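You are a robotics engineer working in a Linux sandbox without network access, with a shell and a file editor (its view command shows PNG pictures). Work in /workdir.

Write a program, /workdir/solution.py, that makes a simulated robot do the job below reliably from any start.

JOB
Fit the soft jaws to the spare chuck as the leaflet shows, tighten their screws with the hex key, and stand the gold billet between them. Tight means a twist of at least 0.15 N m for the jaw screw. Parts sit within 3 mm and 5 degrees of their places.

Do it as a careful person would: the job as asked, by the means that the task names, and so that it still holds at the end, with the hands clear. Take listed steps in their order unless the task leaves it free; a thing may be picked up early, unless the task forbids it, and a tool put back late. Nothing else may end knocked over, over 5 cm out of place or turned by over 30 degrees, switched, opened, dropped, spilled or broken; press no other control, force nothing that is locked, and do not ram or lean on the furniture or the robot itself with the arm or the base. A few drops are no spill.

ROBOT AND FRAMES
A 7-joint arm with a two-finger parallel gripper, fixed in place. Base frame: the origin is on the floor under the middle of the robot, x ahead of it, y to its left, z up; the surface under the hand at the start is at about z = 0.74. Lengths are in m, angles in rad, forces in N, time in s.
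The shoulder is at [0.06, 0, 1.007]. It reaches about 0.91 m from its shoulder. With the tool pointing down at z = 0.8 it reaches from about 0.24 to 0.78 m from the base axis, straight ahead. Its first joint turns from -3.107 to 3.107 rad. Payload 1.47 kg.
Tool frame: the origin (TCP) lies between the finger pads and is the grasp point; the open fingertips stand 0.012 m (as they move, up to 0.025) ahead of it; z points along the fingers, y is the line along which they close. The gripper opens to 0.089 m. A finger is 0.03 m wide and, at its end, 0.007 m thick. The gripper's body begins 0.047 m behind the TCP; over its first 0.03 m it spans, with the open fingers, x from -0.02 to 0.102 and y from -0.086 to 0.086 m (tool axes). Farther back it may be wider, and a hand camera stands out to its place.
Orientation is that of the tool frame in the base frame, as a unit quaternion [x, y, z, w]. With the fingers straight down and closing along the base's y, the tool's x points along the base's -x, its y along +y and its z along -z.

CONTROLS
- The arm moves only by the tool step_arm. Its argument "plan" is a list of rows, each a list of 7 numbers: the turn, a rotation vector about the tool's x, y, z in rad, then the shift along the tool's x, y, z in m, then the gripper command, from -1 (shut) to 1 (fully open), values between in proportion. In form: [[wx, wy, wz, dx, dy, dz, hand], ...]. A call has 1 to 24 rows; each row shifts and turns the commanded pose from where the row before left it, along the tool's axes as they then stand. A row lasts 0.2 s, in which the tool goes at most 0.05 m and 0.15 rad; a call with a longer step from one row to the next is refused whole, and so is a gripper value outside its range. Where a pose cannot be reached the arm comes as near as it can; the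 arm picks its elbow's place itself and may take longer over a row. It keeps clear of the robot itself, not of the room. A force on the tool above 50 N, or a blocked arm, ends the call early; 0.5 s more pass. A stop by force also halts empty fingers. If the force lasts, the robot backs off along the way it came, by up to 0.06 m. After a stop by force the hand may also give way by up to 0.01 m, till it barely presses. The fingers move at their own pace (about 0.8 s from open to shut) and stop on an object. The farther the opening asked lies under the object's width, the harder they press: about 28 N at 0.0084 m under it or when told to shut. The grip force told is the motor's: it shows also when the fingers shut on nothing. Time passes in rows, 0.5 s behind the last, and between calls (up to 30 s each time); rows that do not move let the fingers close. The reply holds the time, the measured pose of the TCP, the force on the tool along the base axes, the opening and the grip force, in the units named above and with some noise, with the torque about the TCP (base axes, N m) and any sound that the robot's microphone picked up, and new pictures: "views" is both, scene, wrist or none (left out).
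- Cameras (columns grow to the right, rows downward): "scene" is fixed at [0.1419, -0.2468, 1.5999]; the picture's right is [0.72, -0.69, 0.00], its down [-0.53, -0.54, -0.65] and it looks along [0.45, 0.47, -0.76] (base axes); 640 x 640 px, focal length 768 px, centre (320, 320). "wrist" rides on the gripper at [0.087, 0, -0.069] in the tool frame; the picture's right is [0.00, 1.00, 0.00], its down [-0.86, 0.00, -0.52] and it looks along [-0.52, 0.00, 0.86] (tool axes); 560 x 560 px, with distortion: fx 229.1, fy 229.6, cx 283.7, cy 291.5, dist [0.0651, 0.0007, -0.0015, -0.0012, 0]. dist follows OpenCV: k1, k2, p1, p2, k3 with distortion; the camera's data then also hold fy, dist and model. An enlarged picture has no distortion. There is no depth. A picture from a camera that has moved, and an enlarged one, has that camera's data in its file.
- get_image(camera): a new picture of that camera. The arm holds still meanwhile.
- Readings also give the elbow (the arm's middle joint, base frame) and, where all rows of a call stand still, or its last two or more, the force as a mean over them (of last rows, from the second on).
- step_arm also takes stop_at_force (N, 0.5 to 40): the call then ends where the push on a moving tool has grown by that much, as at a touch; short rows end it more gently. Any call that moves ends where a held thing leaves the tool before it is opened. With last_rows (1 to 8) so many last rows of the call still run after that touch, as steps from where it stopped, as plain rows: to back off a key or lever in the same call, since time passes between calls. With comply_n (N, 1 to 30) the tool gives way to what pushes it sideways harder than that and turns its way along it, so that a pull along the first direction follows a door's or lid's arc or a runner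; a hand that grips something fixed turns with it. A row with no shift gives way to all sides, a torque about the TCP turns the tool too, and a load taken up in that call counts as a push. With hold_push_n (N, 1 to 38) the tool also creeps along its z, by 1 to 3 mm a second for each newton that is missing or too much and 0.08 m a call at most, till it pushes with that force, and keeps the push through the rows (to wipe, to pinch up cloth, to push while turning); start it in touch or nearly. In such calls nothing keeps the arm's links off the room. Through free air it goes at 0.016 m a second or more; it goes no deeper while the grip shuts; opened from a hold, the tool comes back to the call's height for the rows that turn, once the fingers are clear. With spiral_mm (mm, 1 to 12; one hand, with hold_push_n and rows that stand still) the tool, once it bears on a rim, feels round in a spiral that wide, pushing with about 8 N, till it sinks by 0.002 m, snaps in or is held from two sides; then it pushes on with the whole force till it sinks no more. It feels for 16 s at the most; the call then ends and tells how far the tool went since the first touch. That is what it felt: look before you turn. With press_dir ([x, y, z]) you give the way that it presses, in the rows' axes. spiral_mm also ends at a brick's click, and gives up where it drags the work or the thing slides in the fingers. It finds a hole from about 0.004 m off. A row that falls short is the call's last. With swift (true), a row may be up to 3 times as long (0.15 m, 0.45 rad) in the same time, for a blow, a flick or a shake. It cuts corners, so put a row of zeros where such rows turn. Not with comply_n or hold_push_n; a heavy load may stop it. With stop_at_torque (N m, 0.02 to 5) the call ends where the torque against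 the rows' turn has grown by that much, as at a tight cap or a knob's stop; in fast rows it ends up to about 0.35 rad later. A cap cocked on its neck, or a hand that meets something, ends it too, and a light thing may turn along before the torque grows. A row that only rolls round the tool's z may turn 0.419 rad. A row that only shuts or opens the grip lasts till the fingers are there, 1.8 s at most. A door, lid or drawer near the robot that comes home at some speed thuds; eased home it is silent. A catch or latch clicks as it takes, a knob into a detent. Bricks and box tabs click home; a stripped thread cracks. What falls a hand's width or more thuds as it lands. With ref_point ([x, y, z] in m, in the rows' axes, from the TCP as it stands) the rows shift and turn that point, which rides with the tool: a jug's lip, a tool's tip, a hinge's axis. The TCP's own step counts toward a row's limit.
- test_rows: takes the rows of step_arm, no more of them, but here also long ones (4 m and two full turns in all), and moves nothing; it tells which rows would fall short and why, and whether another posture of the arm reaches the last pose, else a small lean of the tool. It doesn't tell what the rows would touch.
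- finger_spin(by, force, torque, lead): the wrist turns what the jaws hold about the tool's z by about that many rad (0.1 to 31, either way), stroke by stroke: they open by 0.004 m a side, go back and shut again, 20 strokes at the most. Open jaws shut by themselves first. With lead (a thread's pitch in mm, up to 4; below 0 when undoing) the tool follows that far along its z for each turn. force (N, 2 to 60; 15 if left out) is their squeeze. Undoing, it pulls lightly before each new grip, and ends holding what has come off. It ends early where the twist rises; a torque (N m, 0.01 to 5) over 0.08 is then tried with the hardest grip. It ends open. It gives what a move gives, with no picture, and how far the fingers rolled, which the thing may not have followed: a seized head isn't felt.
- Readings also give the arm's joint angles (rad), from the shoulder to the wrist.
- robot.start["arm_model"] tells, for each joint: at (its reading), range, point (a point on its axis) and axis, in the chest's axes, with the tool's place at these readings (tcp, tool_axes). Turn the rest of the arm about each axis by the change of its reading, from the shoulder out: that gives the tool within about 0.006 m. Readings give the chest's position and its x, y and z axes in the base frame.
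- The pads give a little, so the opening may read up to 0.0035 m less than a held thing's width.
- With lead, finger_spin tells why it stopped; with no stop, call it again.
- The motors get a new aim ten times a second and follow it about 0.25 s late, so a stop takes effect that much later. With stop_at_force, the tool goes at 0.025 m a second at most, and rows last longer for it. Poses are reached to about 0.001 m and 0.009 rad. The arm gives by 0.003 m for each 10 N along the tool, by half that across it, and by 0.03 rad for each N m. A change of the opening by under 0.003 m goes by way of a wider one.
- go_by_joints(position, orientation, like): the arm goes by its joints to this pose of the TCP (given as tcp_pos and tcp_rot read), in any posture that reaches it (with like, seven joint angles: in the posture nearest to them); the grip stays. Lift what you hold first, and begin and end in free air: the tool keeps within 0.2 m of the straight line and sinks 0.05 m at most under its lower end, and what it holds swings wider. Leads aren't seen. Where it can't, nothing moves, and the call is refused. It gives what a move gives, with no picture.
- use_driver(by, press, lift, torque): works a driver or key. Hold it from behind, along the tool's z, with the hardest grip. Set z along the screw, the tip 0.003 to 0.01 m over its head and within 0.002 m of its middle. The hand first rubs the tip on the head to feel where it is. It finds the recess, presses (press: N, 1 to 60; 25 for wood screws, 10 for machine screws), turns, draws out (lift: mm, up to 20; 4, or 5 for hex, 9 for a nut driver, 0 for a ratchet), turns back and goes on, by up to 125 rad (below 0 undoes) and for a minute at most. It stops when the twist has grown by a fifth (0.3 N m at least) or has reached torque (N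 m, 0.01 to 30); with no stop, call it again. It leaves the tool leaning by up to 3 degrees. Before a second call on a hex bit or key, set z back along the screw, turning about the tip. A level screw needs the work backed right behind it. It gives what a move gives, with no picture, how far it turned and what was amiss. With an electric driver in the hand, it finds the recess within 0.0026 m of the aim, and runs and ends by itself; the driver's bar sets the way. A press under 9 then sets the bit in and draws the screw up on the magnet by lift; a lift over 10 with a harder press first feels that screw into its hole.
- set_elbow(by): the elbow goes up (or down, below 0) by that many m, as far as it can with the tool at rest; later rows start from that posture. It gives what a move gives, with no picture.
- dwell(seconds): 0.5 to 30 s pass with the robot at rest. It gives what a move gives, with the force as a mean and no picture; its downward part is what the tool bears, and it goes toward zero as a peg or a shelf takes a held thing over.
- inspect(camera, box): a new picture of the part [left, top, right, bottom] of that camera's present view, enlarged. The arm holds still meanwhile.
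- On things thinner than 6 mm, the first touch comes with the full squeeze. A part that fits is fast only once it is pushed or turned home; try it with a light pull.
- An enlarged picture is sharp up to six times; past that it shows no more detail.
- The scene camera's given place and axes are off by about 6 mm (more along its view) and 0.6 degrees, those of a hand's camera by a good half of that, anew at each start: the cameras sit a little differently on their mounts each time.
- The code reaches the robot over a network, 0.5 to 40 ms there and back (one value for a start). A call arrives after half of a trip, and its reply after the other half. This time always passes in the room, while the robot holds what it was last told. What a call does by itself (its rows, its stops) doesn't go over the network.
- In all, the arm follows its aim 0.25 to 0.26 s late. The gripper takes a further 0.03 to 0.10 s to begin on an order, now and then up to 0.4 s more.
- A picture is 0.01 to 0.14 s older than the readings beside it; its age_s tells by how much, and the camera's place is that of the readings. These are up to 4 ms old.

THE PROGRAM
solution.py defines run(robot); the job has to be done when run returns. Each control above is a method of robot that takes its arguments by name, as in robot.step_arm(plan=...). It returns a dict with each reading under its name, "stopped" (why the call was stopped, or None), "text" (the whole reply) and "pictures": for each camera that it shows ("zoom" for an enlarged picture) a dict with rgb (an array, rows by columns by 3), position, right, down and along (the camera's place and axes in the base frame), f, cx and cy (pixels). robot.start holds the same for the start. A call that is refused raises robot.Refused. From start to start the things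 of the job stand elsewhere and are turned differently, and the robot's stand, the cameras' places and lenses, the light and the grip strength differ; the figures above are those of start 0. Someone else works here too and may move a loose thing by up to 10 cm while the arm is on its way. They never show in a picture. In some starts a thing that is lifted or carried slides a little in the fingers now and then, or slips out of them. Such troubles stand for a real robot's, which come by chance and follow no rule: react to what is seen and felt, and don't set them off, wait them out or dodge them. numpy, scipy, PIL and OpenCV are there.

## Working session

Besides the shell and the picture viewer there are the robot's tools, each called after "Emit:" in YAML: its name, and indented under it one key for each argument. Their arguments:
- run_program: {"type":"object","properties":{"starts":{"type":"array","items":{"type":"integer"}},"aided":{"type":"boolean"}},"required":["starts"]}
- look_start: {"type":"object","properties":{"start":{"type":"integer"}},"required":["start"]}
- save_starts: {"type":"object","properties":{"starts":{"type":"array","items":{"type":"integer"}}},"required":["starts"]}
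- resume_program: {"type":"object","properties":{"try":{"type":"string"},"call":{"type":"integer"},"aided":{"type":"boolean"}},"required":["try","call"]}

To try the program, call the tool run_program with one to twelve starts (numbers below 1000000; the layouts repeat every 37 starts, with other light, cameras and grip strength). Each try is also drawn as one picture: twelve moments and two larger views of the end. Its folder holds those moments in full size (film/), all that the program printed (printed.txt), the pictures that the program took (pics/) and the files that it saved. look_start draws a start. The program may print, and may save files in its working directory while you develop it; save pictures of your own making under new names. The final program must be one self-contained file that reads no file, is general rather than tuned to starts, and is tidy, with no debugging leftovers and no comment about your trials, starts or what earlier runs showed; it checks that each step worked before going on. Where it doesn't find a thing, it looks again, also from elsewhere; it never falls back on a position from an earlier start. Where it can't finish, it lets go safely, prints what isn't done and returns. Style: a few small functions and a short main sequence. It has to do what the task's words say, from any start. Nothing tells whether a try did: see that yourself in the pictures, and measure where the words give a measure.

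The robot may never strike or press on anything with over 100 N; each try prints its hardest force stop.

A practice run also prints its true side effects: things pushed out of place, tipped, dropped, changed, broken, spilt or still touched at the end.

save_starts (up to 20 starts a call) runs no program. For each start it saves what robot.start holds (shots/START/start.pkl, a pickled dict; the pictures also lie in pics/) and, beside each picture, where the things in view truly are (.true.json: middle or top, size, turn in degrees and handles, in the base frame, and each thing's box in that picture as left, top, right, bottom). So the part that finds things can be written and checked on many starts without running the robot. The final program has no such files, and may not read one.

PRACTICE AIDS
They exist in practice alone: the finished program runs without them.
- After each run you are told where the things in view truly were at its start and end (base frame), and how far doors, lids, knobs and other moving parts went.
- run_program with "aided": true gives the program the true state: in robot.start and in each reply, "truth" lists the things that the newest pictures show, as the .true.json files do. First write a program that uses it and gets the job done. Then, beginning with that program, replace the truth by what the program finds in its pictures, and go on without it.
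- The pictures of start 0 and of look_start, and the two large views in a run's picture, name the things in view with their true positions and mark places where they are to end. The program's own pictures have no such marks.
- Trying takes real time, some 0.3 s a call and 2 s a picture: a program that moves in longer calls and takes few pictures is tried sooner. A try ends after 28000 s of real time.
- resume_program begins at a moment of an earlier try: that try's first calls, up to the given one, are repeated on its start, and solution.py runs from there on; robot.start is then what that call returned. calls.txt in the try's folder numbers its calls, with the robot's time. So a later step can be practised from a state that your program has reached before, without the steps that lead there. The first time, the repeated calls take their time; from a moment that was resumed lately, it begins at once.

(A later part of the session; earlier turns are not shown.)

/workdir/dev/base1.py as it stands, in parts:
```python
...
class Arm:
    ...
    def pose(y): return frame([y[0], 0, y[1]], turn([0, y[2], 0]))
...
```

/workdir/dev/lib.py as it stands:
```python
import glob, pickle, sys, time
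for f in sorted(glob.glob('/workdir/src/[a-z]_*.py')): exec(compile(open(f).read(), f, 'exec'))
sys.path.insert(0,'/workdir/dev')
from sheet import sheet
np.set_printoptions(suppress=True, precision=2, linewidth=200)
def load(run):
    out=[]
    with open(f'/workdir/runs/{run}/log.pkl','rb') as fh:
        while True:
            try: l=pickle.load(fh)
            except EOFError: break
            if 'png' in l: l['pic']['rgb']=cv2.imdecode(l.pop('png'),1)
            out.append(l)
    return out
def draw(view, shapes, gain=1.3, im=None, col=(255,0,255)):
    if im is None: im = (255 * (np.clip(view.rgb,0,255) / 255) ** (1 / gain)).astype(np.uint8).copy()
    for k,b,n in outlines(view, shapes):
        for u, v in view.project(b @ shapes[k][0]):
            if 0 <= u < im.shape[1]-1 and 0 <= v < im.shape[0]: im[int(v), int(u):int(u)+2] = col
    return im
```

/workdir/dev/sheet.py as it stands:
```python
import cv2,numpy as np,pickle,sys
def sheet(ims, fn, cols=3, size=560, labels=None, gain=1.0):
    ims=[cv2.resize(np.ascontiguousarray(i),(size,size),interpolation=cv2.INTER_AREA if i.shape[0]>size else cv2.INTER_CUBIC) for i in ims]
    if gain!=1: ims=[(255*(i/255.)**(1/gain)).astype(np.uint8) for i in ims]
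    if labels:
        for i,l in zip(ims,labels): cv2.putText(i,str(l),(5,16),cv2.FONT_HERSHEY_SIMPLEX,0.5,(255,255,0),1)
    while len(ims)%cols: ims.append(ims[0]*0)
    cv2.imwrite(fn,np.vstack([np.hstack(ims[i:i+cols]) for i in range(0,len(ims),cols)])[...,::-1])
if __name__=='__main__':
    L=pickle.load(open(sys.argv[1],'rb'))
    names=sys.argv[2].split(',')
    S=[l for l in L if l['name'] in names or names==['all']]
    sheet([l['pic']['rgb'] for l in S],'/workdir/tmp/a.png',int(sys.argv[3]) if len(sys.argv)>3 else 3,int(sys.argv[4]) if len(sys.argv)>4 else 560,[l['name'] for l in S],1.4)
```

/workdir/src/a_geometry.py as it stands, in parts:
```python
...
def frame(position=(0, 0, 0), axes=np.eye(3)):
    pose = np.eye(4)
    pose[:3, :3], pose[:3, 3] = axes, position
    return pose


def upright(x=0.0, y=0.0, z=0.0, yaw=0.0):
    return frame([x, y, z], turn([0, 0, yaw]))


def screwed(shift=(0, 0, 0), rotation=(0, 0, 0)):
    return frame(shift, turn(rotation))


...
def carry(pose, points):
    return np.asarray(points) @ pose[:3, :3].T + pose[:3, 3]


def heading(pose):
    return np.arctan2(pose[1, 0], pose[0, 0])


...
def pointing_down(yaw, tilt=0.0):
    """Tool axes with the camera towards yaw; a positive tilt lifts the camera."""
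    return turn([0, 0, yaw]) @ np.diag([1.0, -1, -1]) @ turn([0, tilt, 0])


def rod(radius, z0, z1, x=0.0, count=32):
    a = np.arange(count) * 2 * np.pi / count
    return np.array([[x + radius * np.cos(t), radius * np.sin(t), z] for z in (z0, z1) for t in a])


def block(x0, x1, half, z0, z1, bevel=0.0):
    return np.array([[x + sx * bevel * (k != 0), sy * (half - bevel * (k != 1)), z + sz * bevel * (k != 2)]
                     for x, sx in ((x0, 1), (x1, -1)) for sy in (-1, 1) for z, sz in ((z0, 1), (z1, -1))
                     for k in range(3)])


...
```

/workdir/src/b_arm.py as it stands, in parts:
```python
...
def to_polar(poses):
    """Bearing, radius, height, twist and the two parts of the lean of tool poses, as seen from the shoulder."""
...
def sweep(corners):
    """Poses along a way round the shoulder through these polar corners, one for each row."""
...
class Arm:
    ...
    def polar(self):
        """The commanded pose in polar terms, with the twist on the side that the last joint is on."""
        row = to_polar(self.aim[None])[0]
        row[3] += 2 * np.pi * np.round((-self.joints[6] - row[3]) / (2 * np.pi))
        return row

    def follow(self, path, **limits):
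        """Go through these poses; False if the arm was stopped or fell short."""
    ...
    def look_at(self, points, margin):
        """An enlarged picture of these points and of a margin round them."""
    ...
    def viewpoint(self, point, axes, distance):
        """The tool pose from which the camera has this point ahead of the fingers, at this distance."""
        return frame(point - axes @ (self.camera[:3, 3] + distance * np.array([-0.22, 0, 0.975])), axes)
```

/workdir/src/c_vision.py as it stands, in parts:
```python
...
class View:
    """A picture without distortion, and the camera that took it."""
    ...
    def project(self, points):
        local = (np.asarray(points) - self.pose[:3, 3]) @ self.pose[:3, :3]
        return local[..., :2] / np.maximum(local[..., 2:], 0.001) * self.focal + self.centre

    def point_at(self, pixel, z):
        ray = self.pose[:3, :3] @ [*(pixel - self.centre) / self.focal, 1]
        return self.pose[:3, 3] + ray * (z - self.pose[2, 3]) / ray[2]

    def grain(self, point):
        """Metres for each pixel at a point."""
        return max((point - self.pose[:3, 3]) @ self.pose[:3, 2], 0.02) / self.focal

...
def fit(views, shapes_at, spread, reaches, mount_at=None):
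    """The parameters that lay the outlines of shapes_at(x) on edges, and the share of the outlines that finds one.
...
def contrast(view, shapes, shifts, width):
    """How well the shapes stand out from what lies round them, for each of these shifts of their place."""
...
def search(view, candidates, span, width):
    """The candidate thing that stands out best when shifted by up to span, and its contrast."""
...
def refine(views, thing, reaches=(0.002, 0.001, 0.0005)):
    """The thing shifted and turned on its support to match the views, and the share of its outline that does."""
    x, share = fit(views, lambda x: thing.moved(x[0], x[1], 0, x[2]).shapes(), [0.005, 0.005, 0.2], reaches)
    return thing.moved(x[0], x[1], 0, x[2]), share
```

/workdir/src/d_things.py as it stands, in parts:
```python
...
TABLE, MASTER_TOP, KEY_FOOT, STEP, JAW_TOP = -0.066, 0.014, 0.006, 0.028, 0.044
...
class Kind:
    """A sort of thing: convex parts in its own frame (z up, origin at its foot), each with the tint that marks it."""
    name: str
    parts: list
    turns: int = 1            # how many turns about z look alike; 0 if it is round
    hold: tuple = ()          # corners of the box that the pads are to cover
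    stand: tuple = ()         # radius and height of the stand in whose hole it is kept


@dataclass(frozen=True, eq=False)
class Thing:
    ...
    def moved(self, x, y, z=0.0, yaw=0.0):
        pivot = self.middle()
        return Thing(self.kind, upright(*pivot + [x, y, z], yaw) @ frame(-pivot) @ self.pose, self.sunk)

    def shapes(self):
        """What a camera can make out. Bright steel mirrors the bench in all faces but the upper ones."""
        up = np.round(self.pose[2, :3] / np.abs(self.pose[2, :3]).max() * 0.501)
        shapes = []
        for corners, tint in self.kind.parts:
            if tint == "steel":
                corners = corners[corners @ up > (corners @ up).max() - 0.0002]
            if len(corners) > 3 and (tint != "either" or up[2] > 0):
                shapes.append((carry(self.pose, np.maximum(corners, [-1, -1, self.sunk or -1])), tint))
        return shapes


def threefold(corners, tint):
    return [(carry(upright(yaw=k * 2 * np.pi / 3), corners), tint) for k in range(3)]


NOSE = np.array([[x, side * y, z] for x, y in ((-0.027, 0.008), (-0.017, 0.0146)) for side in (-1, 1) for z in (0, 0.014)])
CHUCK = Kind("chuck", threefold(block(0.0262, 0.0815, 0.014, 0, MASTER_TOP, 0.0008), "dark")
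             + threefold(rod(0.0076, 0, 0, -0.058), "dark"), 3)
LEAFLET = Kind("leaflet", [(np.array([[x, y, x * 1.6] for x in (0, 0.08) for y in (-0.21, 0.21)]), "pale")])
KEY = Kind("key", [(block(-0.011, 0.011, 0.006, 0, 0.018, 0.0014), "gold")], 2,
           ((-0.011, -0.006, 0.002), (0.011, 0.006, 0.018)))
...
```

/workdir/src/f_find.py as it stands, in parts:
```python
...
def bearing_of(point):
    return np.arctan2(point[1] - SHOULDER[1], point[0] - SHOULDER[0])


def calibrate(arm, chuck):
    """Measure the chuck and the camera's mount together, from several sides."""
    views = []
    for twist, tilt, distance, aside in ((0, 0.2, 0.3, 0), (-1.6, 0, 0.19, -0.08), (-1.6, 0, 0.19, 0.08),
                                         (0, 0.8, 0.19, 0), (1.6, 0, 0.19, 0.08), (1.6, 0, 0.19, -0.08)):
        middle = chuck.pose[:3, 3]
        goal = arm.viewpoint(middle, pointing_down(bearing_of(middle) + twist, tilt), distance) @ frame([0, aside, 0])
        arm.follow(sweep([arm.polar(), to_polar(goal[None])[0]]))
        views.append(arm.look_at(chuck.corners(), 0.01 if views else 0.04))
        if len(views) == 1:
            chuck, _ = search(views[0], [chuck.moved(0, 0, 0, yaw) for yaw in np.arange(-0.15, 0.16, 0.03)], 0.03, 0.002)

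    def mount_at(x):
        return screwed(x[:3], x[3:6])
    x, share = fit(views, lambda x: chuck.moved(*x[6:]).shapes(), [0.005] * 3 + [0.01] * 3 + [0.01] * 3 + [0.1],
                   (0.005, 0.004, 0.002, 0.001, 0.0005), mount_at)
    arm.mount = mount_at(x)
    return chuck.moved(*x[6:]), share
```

```bash
cd /workdir/src && python3 - <<'E'
s=open('f_find.py').read()
i=s.index('def calibrate')
s=s[:i]+'''def calibrate(views, chuck):
    """The chuck and the error of the camera's mount that fit these views together, and how well they do."""
    def mount_at(x):
        return screwed(x[:3], x[3:6])

    def misses(x):
        for view in views:
            view.pose = view.told @ mount_at(x)
        corners = chuck.moved(*x[6:]).corners()[::8]
        return np.r_[np.ravel([view.project(corners) for view in views]) - np.ravel(seen), 5 * x / spread]

    spread = np.array([0.004] * 3 + [0.006] * 3 + [0.01] * 3 + [0.1])
    seen = [view.project(search(view, [chuck], 0.02, 0.002)[0].corners()[::8]) for view in views]
    rough = least_squares(misses, np.zeros(10), x_scale=spread).x
    misses(rough)
    x, share = fit(views, lambda x: chuck.moved(*(rough + x)[6:]).shapes(), spread,
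                   (0.003, 0.002, 0.001, 0.0005), lambda x: mount_at(rough + x))
    return chuck.moved(*(rough + x)[6:]), mount_at(rough + x), share


def study_chuck(arm, chuck):
    """Look at the chuck from several sides, and measure it and the camera's mount."""
    views = []
    for twist, tilt, distance, aside in ((0, 0.3, 0.3, 0), (-1.6, 0.2, 0.19, 0.08), (-1.6, 0.1, 0.19, -0.06),
                                         (0, 0.8, 0.19, 0), (1.6, 0.1, 0.19, 0.06), (1.6, 0.2, 0.19, -0.08)):
        middle = chuck.pose[:3, 3]
        goal = arm.viewpoint(middle, pointing_down(bearing_of(middle) + twist, tilt), distance) @ frame([0, aside, 0])
        arm.follow(sweep([arm.polar(), to_polar(goal[None])[0]]))
        views.append(arm.look_at(chuck.corners(), 0.01 if views else 0.04))
        if len(views) == 1:
            chuck, _ = search(views[0], [chuck.moved(0, 0, 0, yaw) for yaw in np.arange(-0.15, 0.16, 0.03)], 0.03, 0.002)
    chuck, arm.mount, share = calibrate(views, chuck)
    return chuck, share


'''
open('f_find.py','w').write(s)
s=open('d_things.py').read()
s=s.replace('''    stand: tuple = ()         # radius and height of the stand in whose hole it is kept
''','''    stand: tuple = ()         # radius and height of the stand in whose hole it is kept
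    falls: tuple = ()         # turns that lay it on its other sides
''')
s=s.replace('''    def shapes(self):''','''    def solids(self):
        for corners, _ in self.kind.parts:
            low, high = corners.min(0), corners.max(0)
            yield solid(self.pose @ frame((low + high) / 2), (high - low) / 2, rounded=self.kind.turns == 0)

    def shapes(self):''')
s=s.replace('''def threefold(''','''def solid(pose, half, rounded=False):
    """A box, or an upright cylinder, as an obstacle."""
    return inv(pose), np.array(half), half[0] * rounded


def distances(points, solids):
    """The distance of each point from each solid, zero inside."""
    into, half, radius = map(np.array, zip(*solids))
    beyond = np.abs(np.tensordot(points, into[:, :3, :3], (-1, 2)) + into[:, :3, 3]) - half
    across = np.hypot(np.maximum(beyond[..., 0] + radius, 0), np.maximum(beyond[..., 1] + radius, 0)) - radius
    return np.hypot(np.maximum(across, 0), np.maximum(beyond[..., 2], 0))


def resting(kind, point, rotation=(0, 0, 0)):
    """A thing of this kind, turned so, that rests with its middle over a point; upright, it is in its stand."""
    thing = Thing(kind, screwed(rotation=rotation))
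    if kind.stand and not any(rotation):
        return Thing(kind, frame(point + np.array([0, 0, 0.006])), kind.stand[1] - 0.006)
    return thing.moved(*point - np.array([*thing.middle()[:2], thing.corners()[:, 2].min()]))


def threefold(''')
i=s.index('KEY = Kind("key"')
s=s[:i]+'''QUARTER = np.pi / 2
KEY = Kind("key", [(block(-0.011, 0.011, 0.006, 0, 0.018, 0.0014), "gold")], 2,
           hold=((-0.011, -0.006, 0.002), (0.011, 0.006, 0.018)), falls=((QUARTER, 0, 0), (0, QUARTER, 0)))
JAW = Kind("soft jaw", [(block(-0.0167, 0.0397, 0.0147, 0, 0.030), "steel"), (NOSE, "steel"),
                        (rod(0.008, 0.030, 0.030), "either")], 1,
           hold=((-0.017, -0.015, 0.010), (0.040, 0.015, 0.030)),
           falls=((QUARTER, 0, 0), (-QUARTER, 0, 0), (np.pi, 0, 0)))
SCREW = Kind("screw", [(rod(0.0064, 0.035, 0.0428), "dark"), (rod(0.0039, 0, 0.035), "dark")], 0,
             hold=((-0.0065, -0.0065, 0.035), (0.0065, 0.0065, 0.043)), stand=(0.034, 0.028), falls=((0, 1.5, 0),))
HEX_KEY = Kind("hex key", [(block(-0.04, 0.04, 0.009, 0.097, 0.116, 0.003), "red"), (rod(0.003, 0, 0.097), "dark")], 2,
               hold=((-0.04, -0.009, 0.097), (0.04, 0.009, 0.116)), stand=(0.045, 0.040), falls=((1.51, 0, 0),))
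BILLET = Kind("billet", [(np.r_[rod(0.022, 0.001, 0.059), rod(0.021, 0, 0.060)], "gold")], 0,
              hold=((-0.022, -0.022, 0.030), (0.022, 0.022, 0.060)), falls=((0, QUARTER, 0),))
STOCK = {KEY: 3, JAW: 3, SCREW: 3, HEX_KEY: 1, BILLET: 1}


'''
open('d_things.py','w').write(s)
E
cat > g_survey.py <<'E'
# ---------------------------------------------------------------- the bench

class Bench:
    """What is known of the bench. The chuck's x axis points away from the robot, towards the leaflet."""

    def __init__(self, chuck):
        away = bearing_of(chuck.pose[:3, 3])
        self.chuck = max((chuck.pose @ upright(yaw=k * 2 * np.pi / 3) for k in range(3)),
                         key=lambda pose: np.cos(heading(pose) - away))
        self.table = self.chuck[2, 3] + TABLE
        self.loose, self.fitted, self.stands, self.leaflet = [], [], [], []
        self.fixed = [solid(self.chuck @ frame([0, 0, TABLE - 0.5]), [2, 2, 0.5]),
                      solid(self.chuck @ frame([0, 0, TABLE]), [0.096, 0.096, 0.012]),
                      solid(self.chuck @ frame([0, 0, TABLE]), [0.085, 0.085, -TABLE], rounded=True),
                      *Thing(CHUCK, self.chuck).solids()]

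    def solids(self, but=None):
        things = [thing for thing in self.loose + self.fitted if thing is not but]
        return self.fixed + self.leaflet + self.stands + [s for thing in things for s in thing.solids()]

    def ground(self, view, pixel):
        """The height of what a pixel shows behind any loose thing; None on the leaflet."""
        ray = np.linspace(view.point_at(pixel, self.table + 0.26), view.point_at(pixel, self.table - 0.0005), 261)
        solids = self.leaflet + self.fixed + [s for thing in self.fitted for s in thing.solids()]
        step, which = np.argwhere(distances(ray, solids) == 0)[0]
        return None if which < len(self.leaflet) else ray[step, 2] + 0.0005


def find_leaflet(bench, view):
    """The leaflet's leaning face as an obstacle."""
    guess = Thing(LEAFLET, bench.chuck @ frame([0.15, 0, TABLE]))
    found, _ = search(view, [guess.moved(0, 0, 0, yaw) for yaw in np.arange(-0.5, 0.5, 0.04)], 0.08, 0.005)
    found, _ = refine([view], found, (0.006, 0.003))
    return solid(found.pose @ screwed(rotation=[0, 0.558, 0]) @ frame([0.08, 0, 0.156]), [0.082, 0.213, 0.158])


def blobs(view, kind, table):
    """The pixels where the tint of this kind stands out most, at about its size."""
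    corners, tint = kind.parts[0]
    size = np.median(np.ptp(corners, axis=0)) / view.grain(view.point_at(view.centre, table))
    image = view.tint(tint)
    response = cv2.GaussianBlur(image, (0, 0), 0.35 * size) - cv2.GaussianBlur(image, (0, 0), 1.0 * size)
    peaks = np.argwhere((response == cv2.dilate(response, np.ones((int(size) | 1,) * 2))) & (response > 0.05))
    return [peak[::-1] + 0.5 for peak in sorted(peaks, key=lambda peak: -response[tuple(peak)])]


def identify(view, kind, pixel, ground, fallen):
    """The best match for a thing of this kind near a pixel, standing or also fallen over, and its contrast."""
    candidates = []
    for rotation in [(0, 0, 0), *kind.falls * fallen]:
        thing = resting(kind, [0, 0, ground], rotation)
        marked = thing.shapes()[0][0].mean(0)
        turns = 1 if any(rotation) and kind is not KEY else kind.turns
        for yaw in np.arange(0, 2 * np.pi / turns, 0.17) if turns else [0]:
            turned = thing.moved(0, 0, 0, yaw)
            candidates.append(turned.moved(*view.point_at(pixel, marked[2]) - turned.shapes()[0][0].mean(0)))
    size = np.ptp(kind.parts[0][0], axis=0).max()
    thing, _ = search(view, candidates, 0.3 * size, 0.06 * size)
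    thing, _ = refine([view], thing, (0.003, 0.0015))
    return thing, contrast(view, thing.shapes(), np.zeros((1, 3)), 0.0015)[0]


def spot(bench, views, kind, fallen):
    """The loose things of this kind in these views, the clearest first."""
    matches = []
    for view in views:
        grounds = [(pixel, bench.ground(view, pixel)) for pixel in blobs(view, kind, bench.table)]
        grounds = [(pixel, z) for pixel, z in grounds if z is not None and (fallen or z < bench.table + 0.002)]
        matches += [identify(view, kind, pixel, z, fallen) for pixel, z in grounds[:8]]
    things = []
    for thing, score in sorted(matches, key=lambda match: -match[1]):
        if all(norm(thing.middle() - other.middle()) > 0.02 for other, _ in things):
            things.append((thing, score))
    return things


E
cd ../dev; cat > t.py <<'E'
from lib import *
NAMES={'brass drive key':KEY,'soft jaw':JAW,'jaw screw':SCREW,'red-handled hex key':HEX_KEY,'anodized setting billet':BILLET}
import os
for r in sys.argv[1:]:
    L=load(r); M,F=pickle.load(open(f'../runs/{r}/cal.pkl','rb'))
    t=time.time()
    views=[View(l['pic']) for l in L[:6]]
    c0=Thing(CHUCK,upright(*F[:2,3],0.806,heading(F)))
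    chuck, _ = search(views[0], [c0.moved(0, 0, 0, yaw) for yaw in np.arange(-0.14, 0.16, 0.03)], 0.03, 0.002)
    chuck,M,sh=calibrate(views,chuck)
    print(r,chuck.pose[:3,3]*1000,np.degrees(heading(chuck.pose)).round(2),M[:3,3]*1000,Rotation.from_matrix(M[:3,:3]).as_rotvec()*1000,round(sh,2),round(time.time()-t,1))
    pickle.dump((M,chuck.pose),open(f'../runs/{r}/cal2.pkl','wb'))
E
python3 t.py $(cd ../runs; ls -d 016* 017*)
```

```text
016_start0 [639.89 170.   805.69] -0.44 [-1.27 -0.23  2.67] [ 2.14 -5.47  8.92] 0.84 2.2
016_start23 [ 639.9  -130.34  805.78] 0.13 [-1.04  0.62  4.2 ] [ 7.6  -3.68 -1.06] 0.91 2.1
016_start3 [639.84  70.46 805.62] 0.3 [4.41 1.48 2.56] [-0.38  2.03 -8.23] 0.92 2.1
016_start7 [ 270.08 -539.58  805.55] -90.18 [1.3  1.04 1.38] [-1.15  2.8  -1.03] 0.9 2.0
017_start1 [589.71 220.47 806.06] -0.0 [ 2.87  2.12 -2.89] [ 4.28 -2.43  0.98] 0.84 2.3
017_start10 [590.47 170.53 806.11] 0.1 [ 6.33 -1.82 -2.48] [ 0.39 -1.06 -2.87] 0.9 2.0
017_start11 [689.94  20.32 805.71] 0.08 [ 0.24  0.76 -6.43] [-6.31 -0.36 -9.22] 0.94 2.4
017_start12 [589.62 219.87 805.97] 0.03 [ 0.99 -2.91 -2.99] [ 0.88  4.39 -0.58] 0.76 2.3
017_start13 [639.75 170.05 806.06] 0.09 [-0.08  0.19 -4.12] [-2.67 -2.5   2.57] 0.74 2.4
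017_start14 [ 270.39 -539.97  805.72] -90.05 [0.99 4.23 2.52] [-5.88  1.74  3.36] 0.83 2.5
017_start2 [639.83 170.16 805.66] 0.02 [-2.85  2.53  0.82] [-6.91 -1.58  2.23] 0.82 2.6
017_start4 [639.74 170.39 806.05] 0.01 [ 1.26  2.42 -1.24] [4.69 2.78 2.44] 0.87 2.3
017_start5 [ 220.45 -540.57  805.63] -89.99 [ 2.29 -4.3   1.9 ] [-1.94 -6.78  2.8 ] 0.87 2.3
017_start6 [590.82  20.2  805.84] 0.06 [ 3.93 -2.01  1.33] [ 0.32 -3.95  1.64] 0.9 2.4
017_start8 [ 269.93 -540.04  805.44] -89.96 [ 2.33  1.66 -5.03] [-4.63  1.33  3.17] 0.93 2.4
017_start9 [589.82 220.16 806.04] 0.02 [-1.3   4.13  5.84] [-0.46 -5.47  2.85] 0.88 2.4
```

```bash
cd /workdir/dev; cat > tsurvey.py <<'E'
from lib import *
NAMES={'brass drive key':KEY,'soft jaw':JAW,'jaw screw':SCREW,'red-handled hex key':HEX_KEY,'anodized setting billet':BILLET}
fallen=int(sys.argv[1]); ims=[]
for r in sys.argv[2:]:
    L=load(r); M,F=pickle.load(open(f'../runs/{r}/cal2.pkl','rb'))
    t=time.time()
    views=[View(l['pic'],M) for l in L[6:9]]
    truth={(t['name'],tuple(t['centre'])):t for l in L for t in l['truth']}.values()
    b=Bench(Thing(CHUCK,F)); b.leaflet=[find_leaflet(b,views[1])]
    P=inv(b.chuck)@inv(b.leaflet[0][0])@frame([-0.08,0,-0.156])
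    line_=f'{r} leaf {P[:2,3]*1000} {np.degrees(np.arctan2(-P[0,1],P[1,1])):.0f} '
    pics=[draw(v,[(carry(b.chuck@P,block(0,0,0.21,0,0.31)),'pale')]) for v in views]
    for kind,n in STOCK.items():
        f=spot(b,views,kind,fallen); T=[t for t in truth if NAMES.get(t['name']) is kind]; line_+=f'| {kind.name} '
        for th,s in f[:n+1]:
            t_=min(T,key=lambda t:norm(th.middle()-t['centre'])); d=norm(th.middle()-t_['centre'])*1000
            dy=(np.degrees(heading(th.pose))-t_['yaw']+180/kind.turns)%(360/kind.turns)-180/kind.turns if kind.turns else 0
            line_+=f'{s:.2f}'+(f'({d:.1f},{dy:.0f}{"F" if th.pose[2,2]<0.9 else ""}) ' if d<20 else 'x ')
            for v,im in zip(views,pics): draw(v,th.shapes(),im=im,col=(255,0,255) if d<20 else (0,255,0))
    print(line_,f'{time.time()-t:.0f}s',flush=True); ims+=pics
sheet(ims[:12],'../tmp/a.png',3,560)
E
python3 tsurvey.py 0 $(cd ../runs; ls -d 016* 017*)
```

```text
016_start0 leaf [136.09  -9.26] 2 | key 0.96(3.6,-3) 0.94(1.8,-3) 0.93(1.7,-3) 0.46x | soft jaw 0.91(1.3,-0) 0.84(2.5,-0) 0.77(0.6,-1) 0.47x | screw 1.00(2.1,0) 1.00(1.7,0) 0.95(0.6,0) 0.78x | hex key 1.00(1.6,-1) 0.39x | billet 0.86(1.5,0) 0.21x  13s
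016_start23 leaf [219.61 -44.83] 7 | key 0.96(0.4,5) 0.95(0.8,-3) 0.90(1.3,-1) 0.44x | soft jaw 0.95(1.5,2) 0.88(2.9,1) 0.86(3.0,1) 0.52x | screw 1.00(1.3,0) 0.99(0.8,0) 0.99(2.3,0) 0.89x | hex key 0.93(2.2,0) 0.34x | billet 0.89(1.6,0) 0.23x  14s
016_start3 leaf [231.6   85.32] -5 | key 0.98(1.8,0) 0.97(1.8,3) 0.97(1.2,5) 0.48x | soft jaw 0.92(1.1,0) 0.88(1.8,0) 0.86(1.8,0) 0.48x | screw 1.00(0.8,0) 1.00(0.6,0) 1.00(2.1,0) 0.83x | hex key 1.00(0.5,-0) 0.33x | billet 0.87(1.1,0) 0.19x  13s
016_start7 leaf [152.76 -24.21] -15 | key 0.97(0.8,2) 0.97(0.5,0) 0.97(1.9,1) 0.46x | soft jaw 0.93(1.8,-0) 0.91(2.1,0) 0.83(2.1,0) 0.49x | screw 1.00(1.4,0) 1.00(1.8,0) 0.99(1.0,0) 0.85x | hex key 0.99(1.4,-0) 0.41x | billet 0.83(1.0,0) 0.21x  12s
017_start1 leaf [200.55   3.95] 6 | key 0.97(1.3,2) 0.96(1.7,-6) 0.96(1.4,-0) 0.43x | soft jaw 0.90(3.3,0) 0.88(0.5,-0) 0.84(1.2,0) 0.47x | screw 1.00(0.7,0) 1.00(0.6,0) 0.99(1.0,0) 0.82x | hex key 1.00(1.1,-0) 0.32x | billet 0.89(1.4,0) 0.26x  11s
017_start10 leaf [177.1  -18.81] -17 | key 0.97(0.6,-1) 0.95(0.9,-0) 0.93(1.7,-6) 0.46x | soft jaw 0.97(1.8,-1) 0.93(0.5,-1) 0.81(0.8,0) 0.43x | screw 1.00(0.6,0) 0.99(1.1,0) 0.99(2.5,0) 0.79x | hex key 0.99(0.6,1) 0.39x | billet 0.84(0.9,0) 0.23x  12s
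017_start11 leaf [150.24  31.4 ] 14 | key 0.98(1.1,-0) 0.97(2.0,1) 0.96(1.6,-1) 0.45x | soft jaw 0.94(0.3,1) 0.90(1.6,0) 0.88(1.3,0) 0.39x | screw 0.99(0.7,0) 0.98(0.3,0) 0.96(0.7,0) 0.76x | hex key 0.98(1.2,0) 0.30x | billet 0.89(0.4,0) 0.21x  13s
017_start12 leaf [129.44  43.11] -1 | key 0.96(1.6,1) 0.93(1.5,-3) 0.92(1.3,-6) 0.45x | soft jaw 0.92(2.4,-1) 0.81(0.7,-0) 0.80(2.6,1) 0.50x | screw 1.00(0.5,0) 0.99(1.1,0) 0.99(0.7,0) 0.79x | hex key 1.00(1.0,0) 0.43x | billet 0.85(0.8,0) 0.24x  12s
017_start13 leaf [154.16  42.13] -14 | key 0.96(1.8,1) 0.96(1.0,-4) 0.94(1.7,-4) 0.45x | soft jaw 0.88(1.9,1) 0.85(1.8,0) 0.82(1.3,1) 0.43x | screw 1.00(1.1,0) 0.99(0.7,0) 0.99(0.5,0) 0.94x | hex key 0.96(1.9,-0) 0.32x | billet 0.89(0.4,0) 0.19x  12s
017_start14 leaf [201.77   6.13] -7 | key 0.96(1.6,2) 0.96(2.7,-1) 0.95(1.0,-5) 0.48x | soft jaw 0.97(1.8,1) 0.94(2.9,-1) 0.92(0.8,-0) 0.56x | screw 1.00(1.4,0) 1.00(1.4,0) 0.93(1.0,0) 0.75x | hex key 0.93(3.4,-0) 0.34x | billet 0.86(1.0,0) 0.19x  12s
017_start2 leaf [173.47  80.86] -2 | key 0.97(1.1,2) 0.95(1.5,-1) 0.94(1.9,1) 0.42x | soft jaw 0.96(2.7,0) 0.87(0.8,0) 0.82(0.7,-1) 0.48x | screw 1.00(0.6,0) 1.00(1.2,0) 0.95(1.4,0) 0.79x | hex key 0.78(3.4,0) 0.33x | billet 0.84(0.4,0) 0.27x  11s
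017_start4 leaf [140.73 -54.76] 2 | key 0.97(1.6,-3) 0.95(1.0,-2) 0.90(1.3,-4) 0.45x | soft jaw 0.92(1.6,0) 0.90(2.0,0) 0.89(2.4,0) 0.41x | screw 1.00(0.7,0) 1.00(2.3,0) 0.99(0.5,0) 0.87x | hex key 0.96(0.6,1) 0.39x | billet 0.83(1.2,0) 0.25x  12s
017_start5 leaf [220.52  32.28] -10 | key 0.96(1.7,0) 0.96(1.9,-0) 0.96(1.2,-2) 0.46x | soft jaw 0.96(0.6,1) 0.94(3.4,-0) 0.84(0.9,0) 0.43x | screw 1.00(0.8,0) 1.00(1.3,0) 1.00(1.2,0) 0.77x | hex key 1.00(1.3,0) 0.32x | billet 0.89(0.4,0) 0.20x  12s
017_start6 leaf [149.07 -12.49] 2 | key 0.97(1.2,0) 0.97(0.5,2) 0.95(1.1,1) 0.45x | soft jaw 0.91(2.1,1) 0.90(1.4,-0) 0.88(2.5,-1) 0.52x | screw 1.00(1.3,0) 0.99(2.9,0) 0.98(1.1,0) 0.79x | hex key 1.00(1.3,-0) 0.38x | billet 0.84(1.8,0) 0.25x  11s
017_start8 leaf [119.23   3.83] 3 | key 0.96(2.7,-1) 0.96(1.8,-3) 0.94(2.0,0) 0.40x | soft jaw 0.90(0.9,-1) 0.88(0.8,-1) 0.85(2.3,-0) 0.48x | screw 1.00(0.6,0) 1.00(2.6,0) 1.00(0.4,0) 0.75x | hex key 0.60(8.9,0) 0.54(15.3,0) | billet 0.88(0.6,0) 0.20x  12s
017_start9 leaf [190.89 -33.74] -12 | key 0.98(1.4,0) 0.98(0.9,1) 0.96(0.7,-2) 0.46x | soft jaw 0.93(2.4,0) 0.91(1.1,0) 0.84(1.6,-0) 0.43x | screw 1.00(1.9,0) 1.00(1.6,0) 1.00(2.3,0) 0.77x | hex key 1.00(0.7,-0) 0.31x | billet 0.85(0.2,0) 0.25x  13s
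```

View /workdir/tmp/a.png

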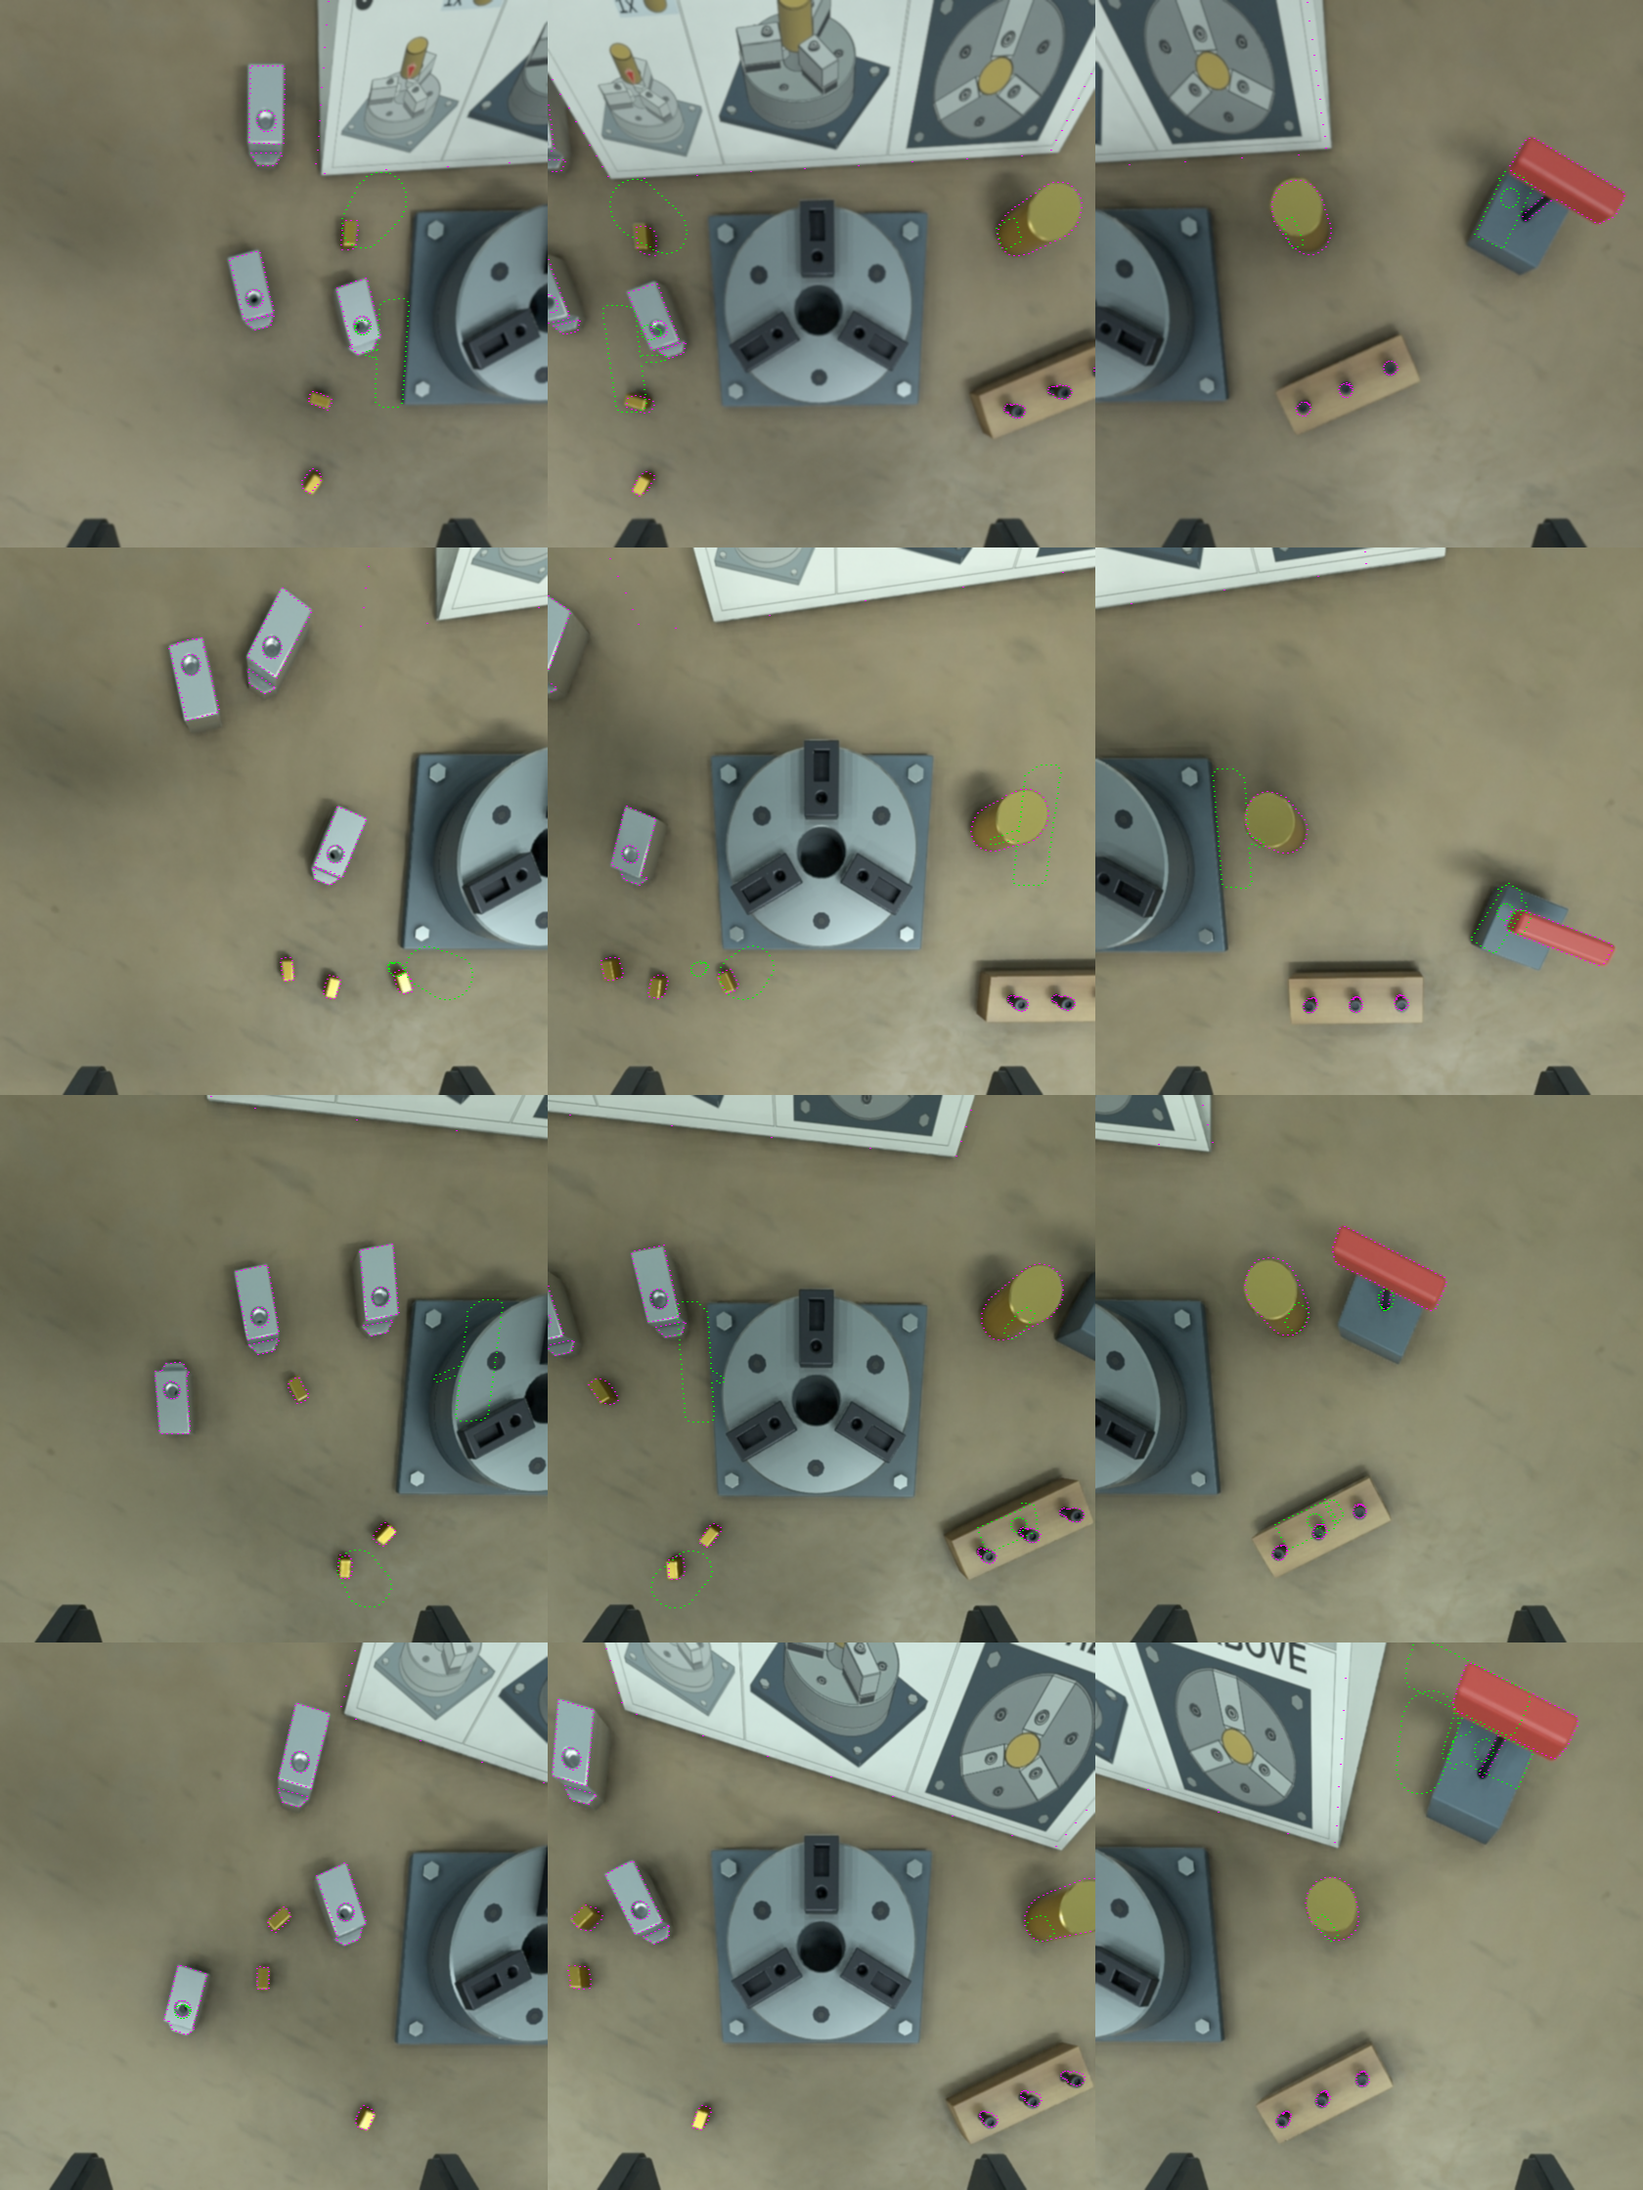

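```bash
cd /workdir/dev; python3 tsurvey.py 0 017_start8 017_start2 017_start11 017_start14 >/dev/null; python3 - <<'E'
import cv2
a=cv2.imread('/workdir/tmp/a.png'); import numpy as np
cv2.imwrite('/workdir/tmp/a.png',np.vstack([np.hstack([a[i*560:(i+1)*560,1120:] for i in p]) for p in ((0,1),(2,3))]))
E
```

```text
(no output)
```

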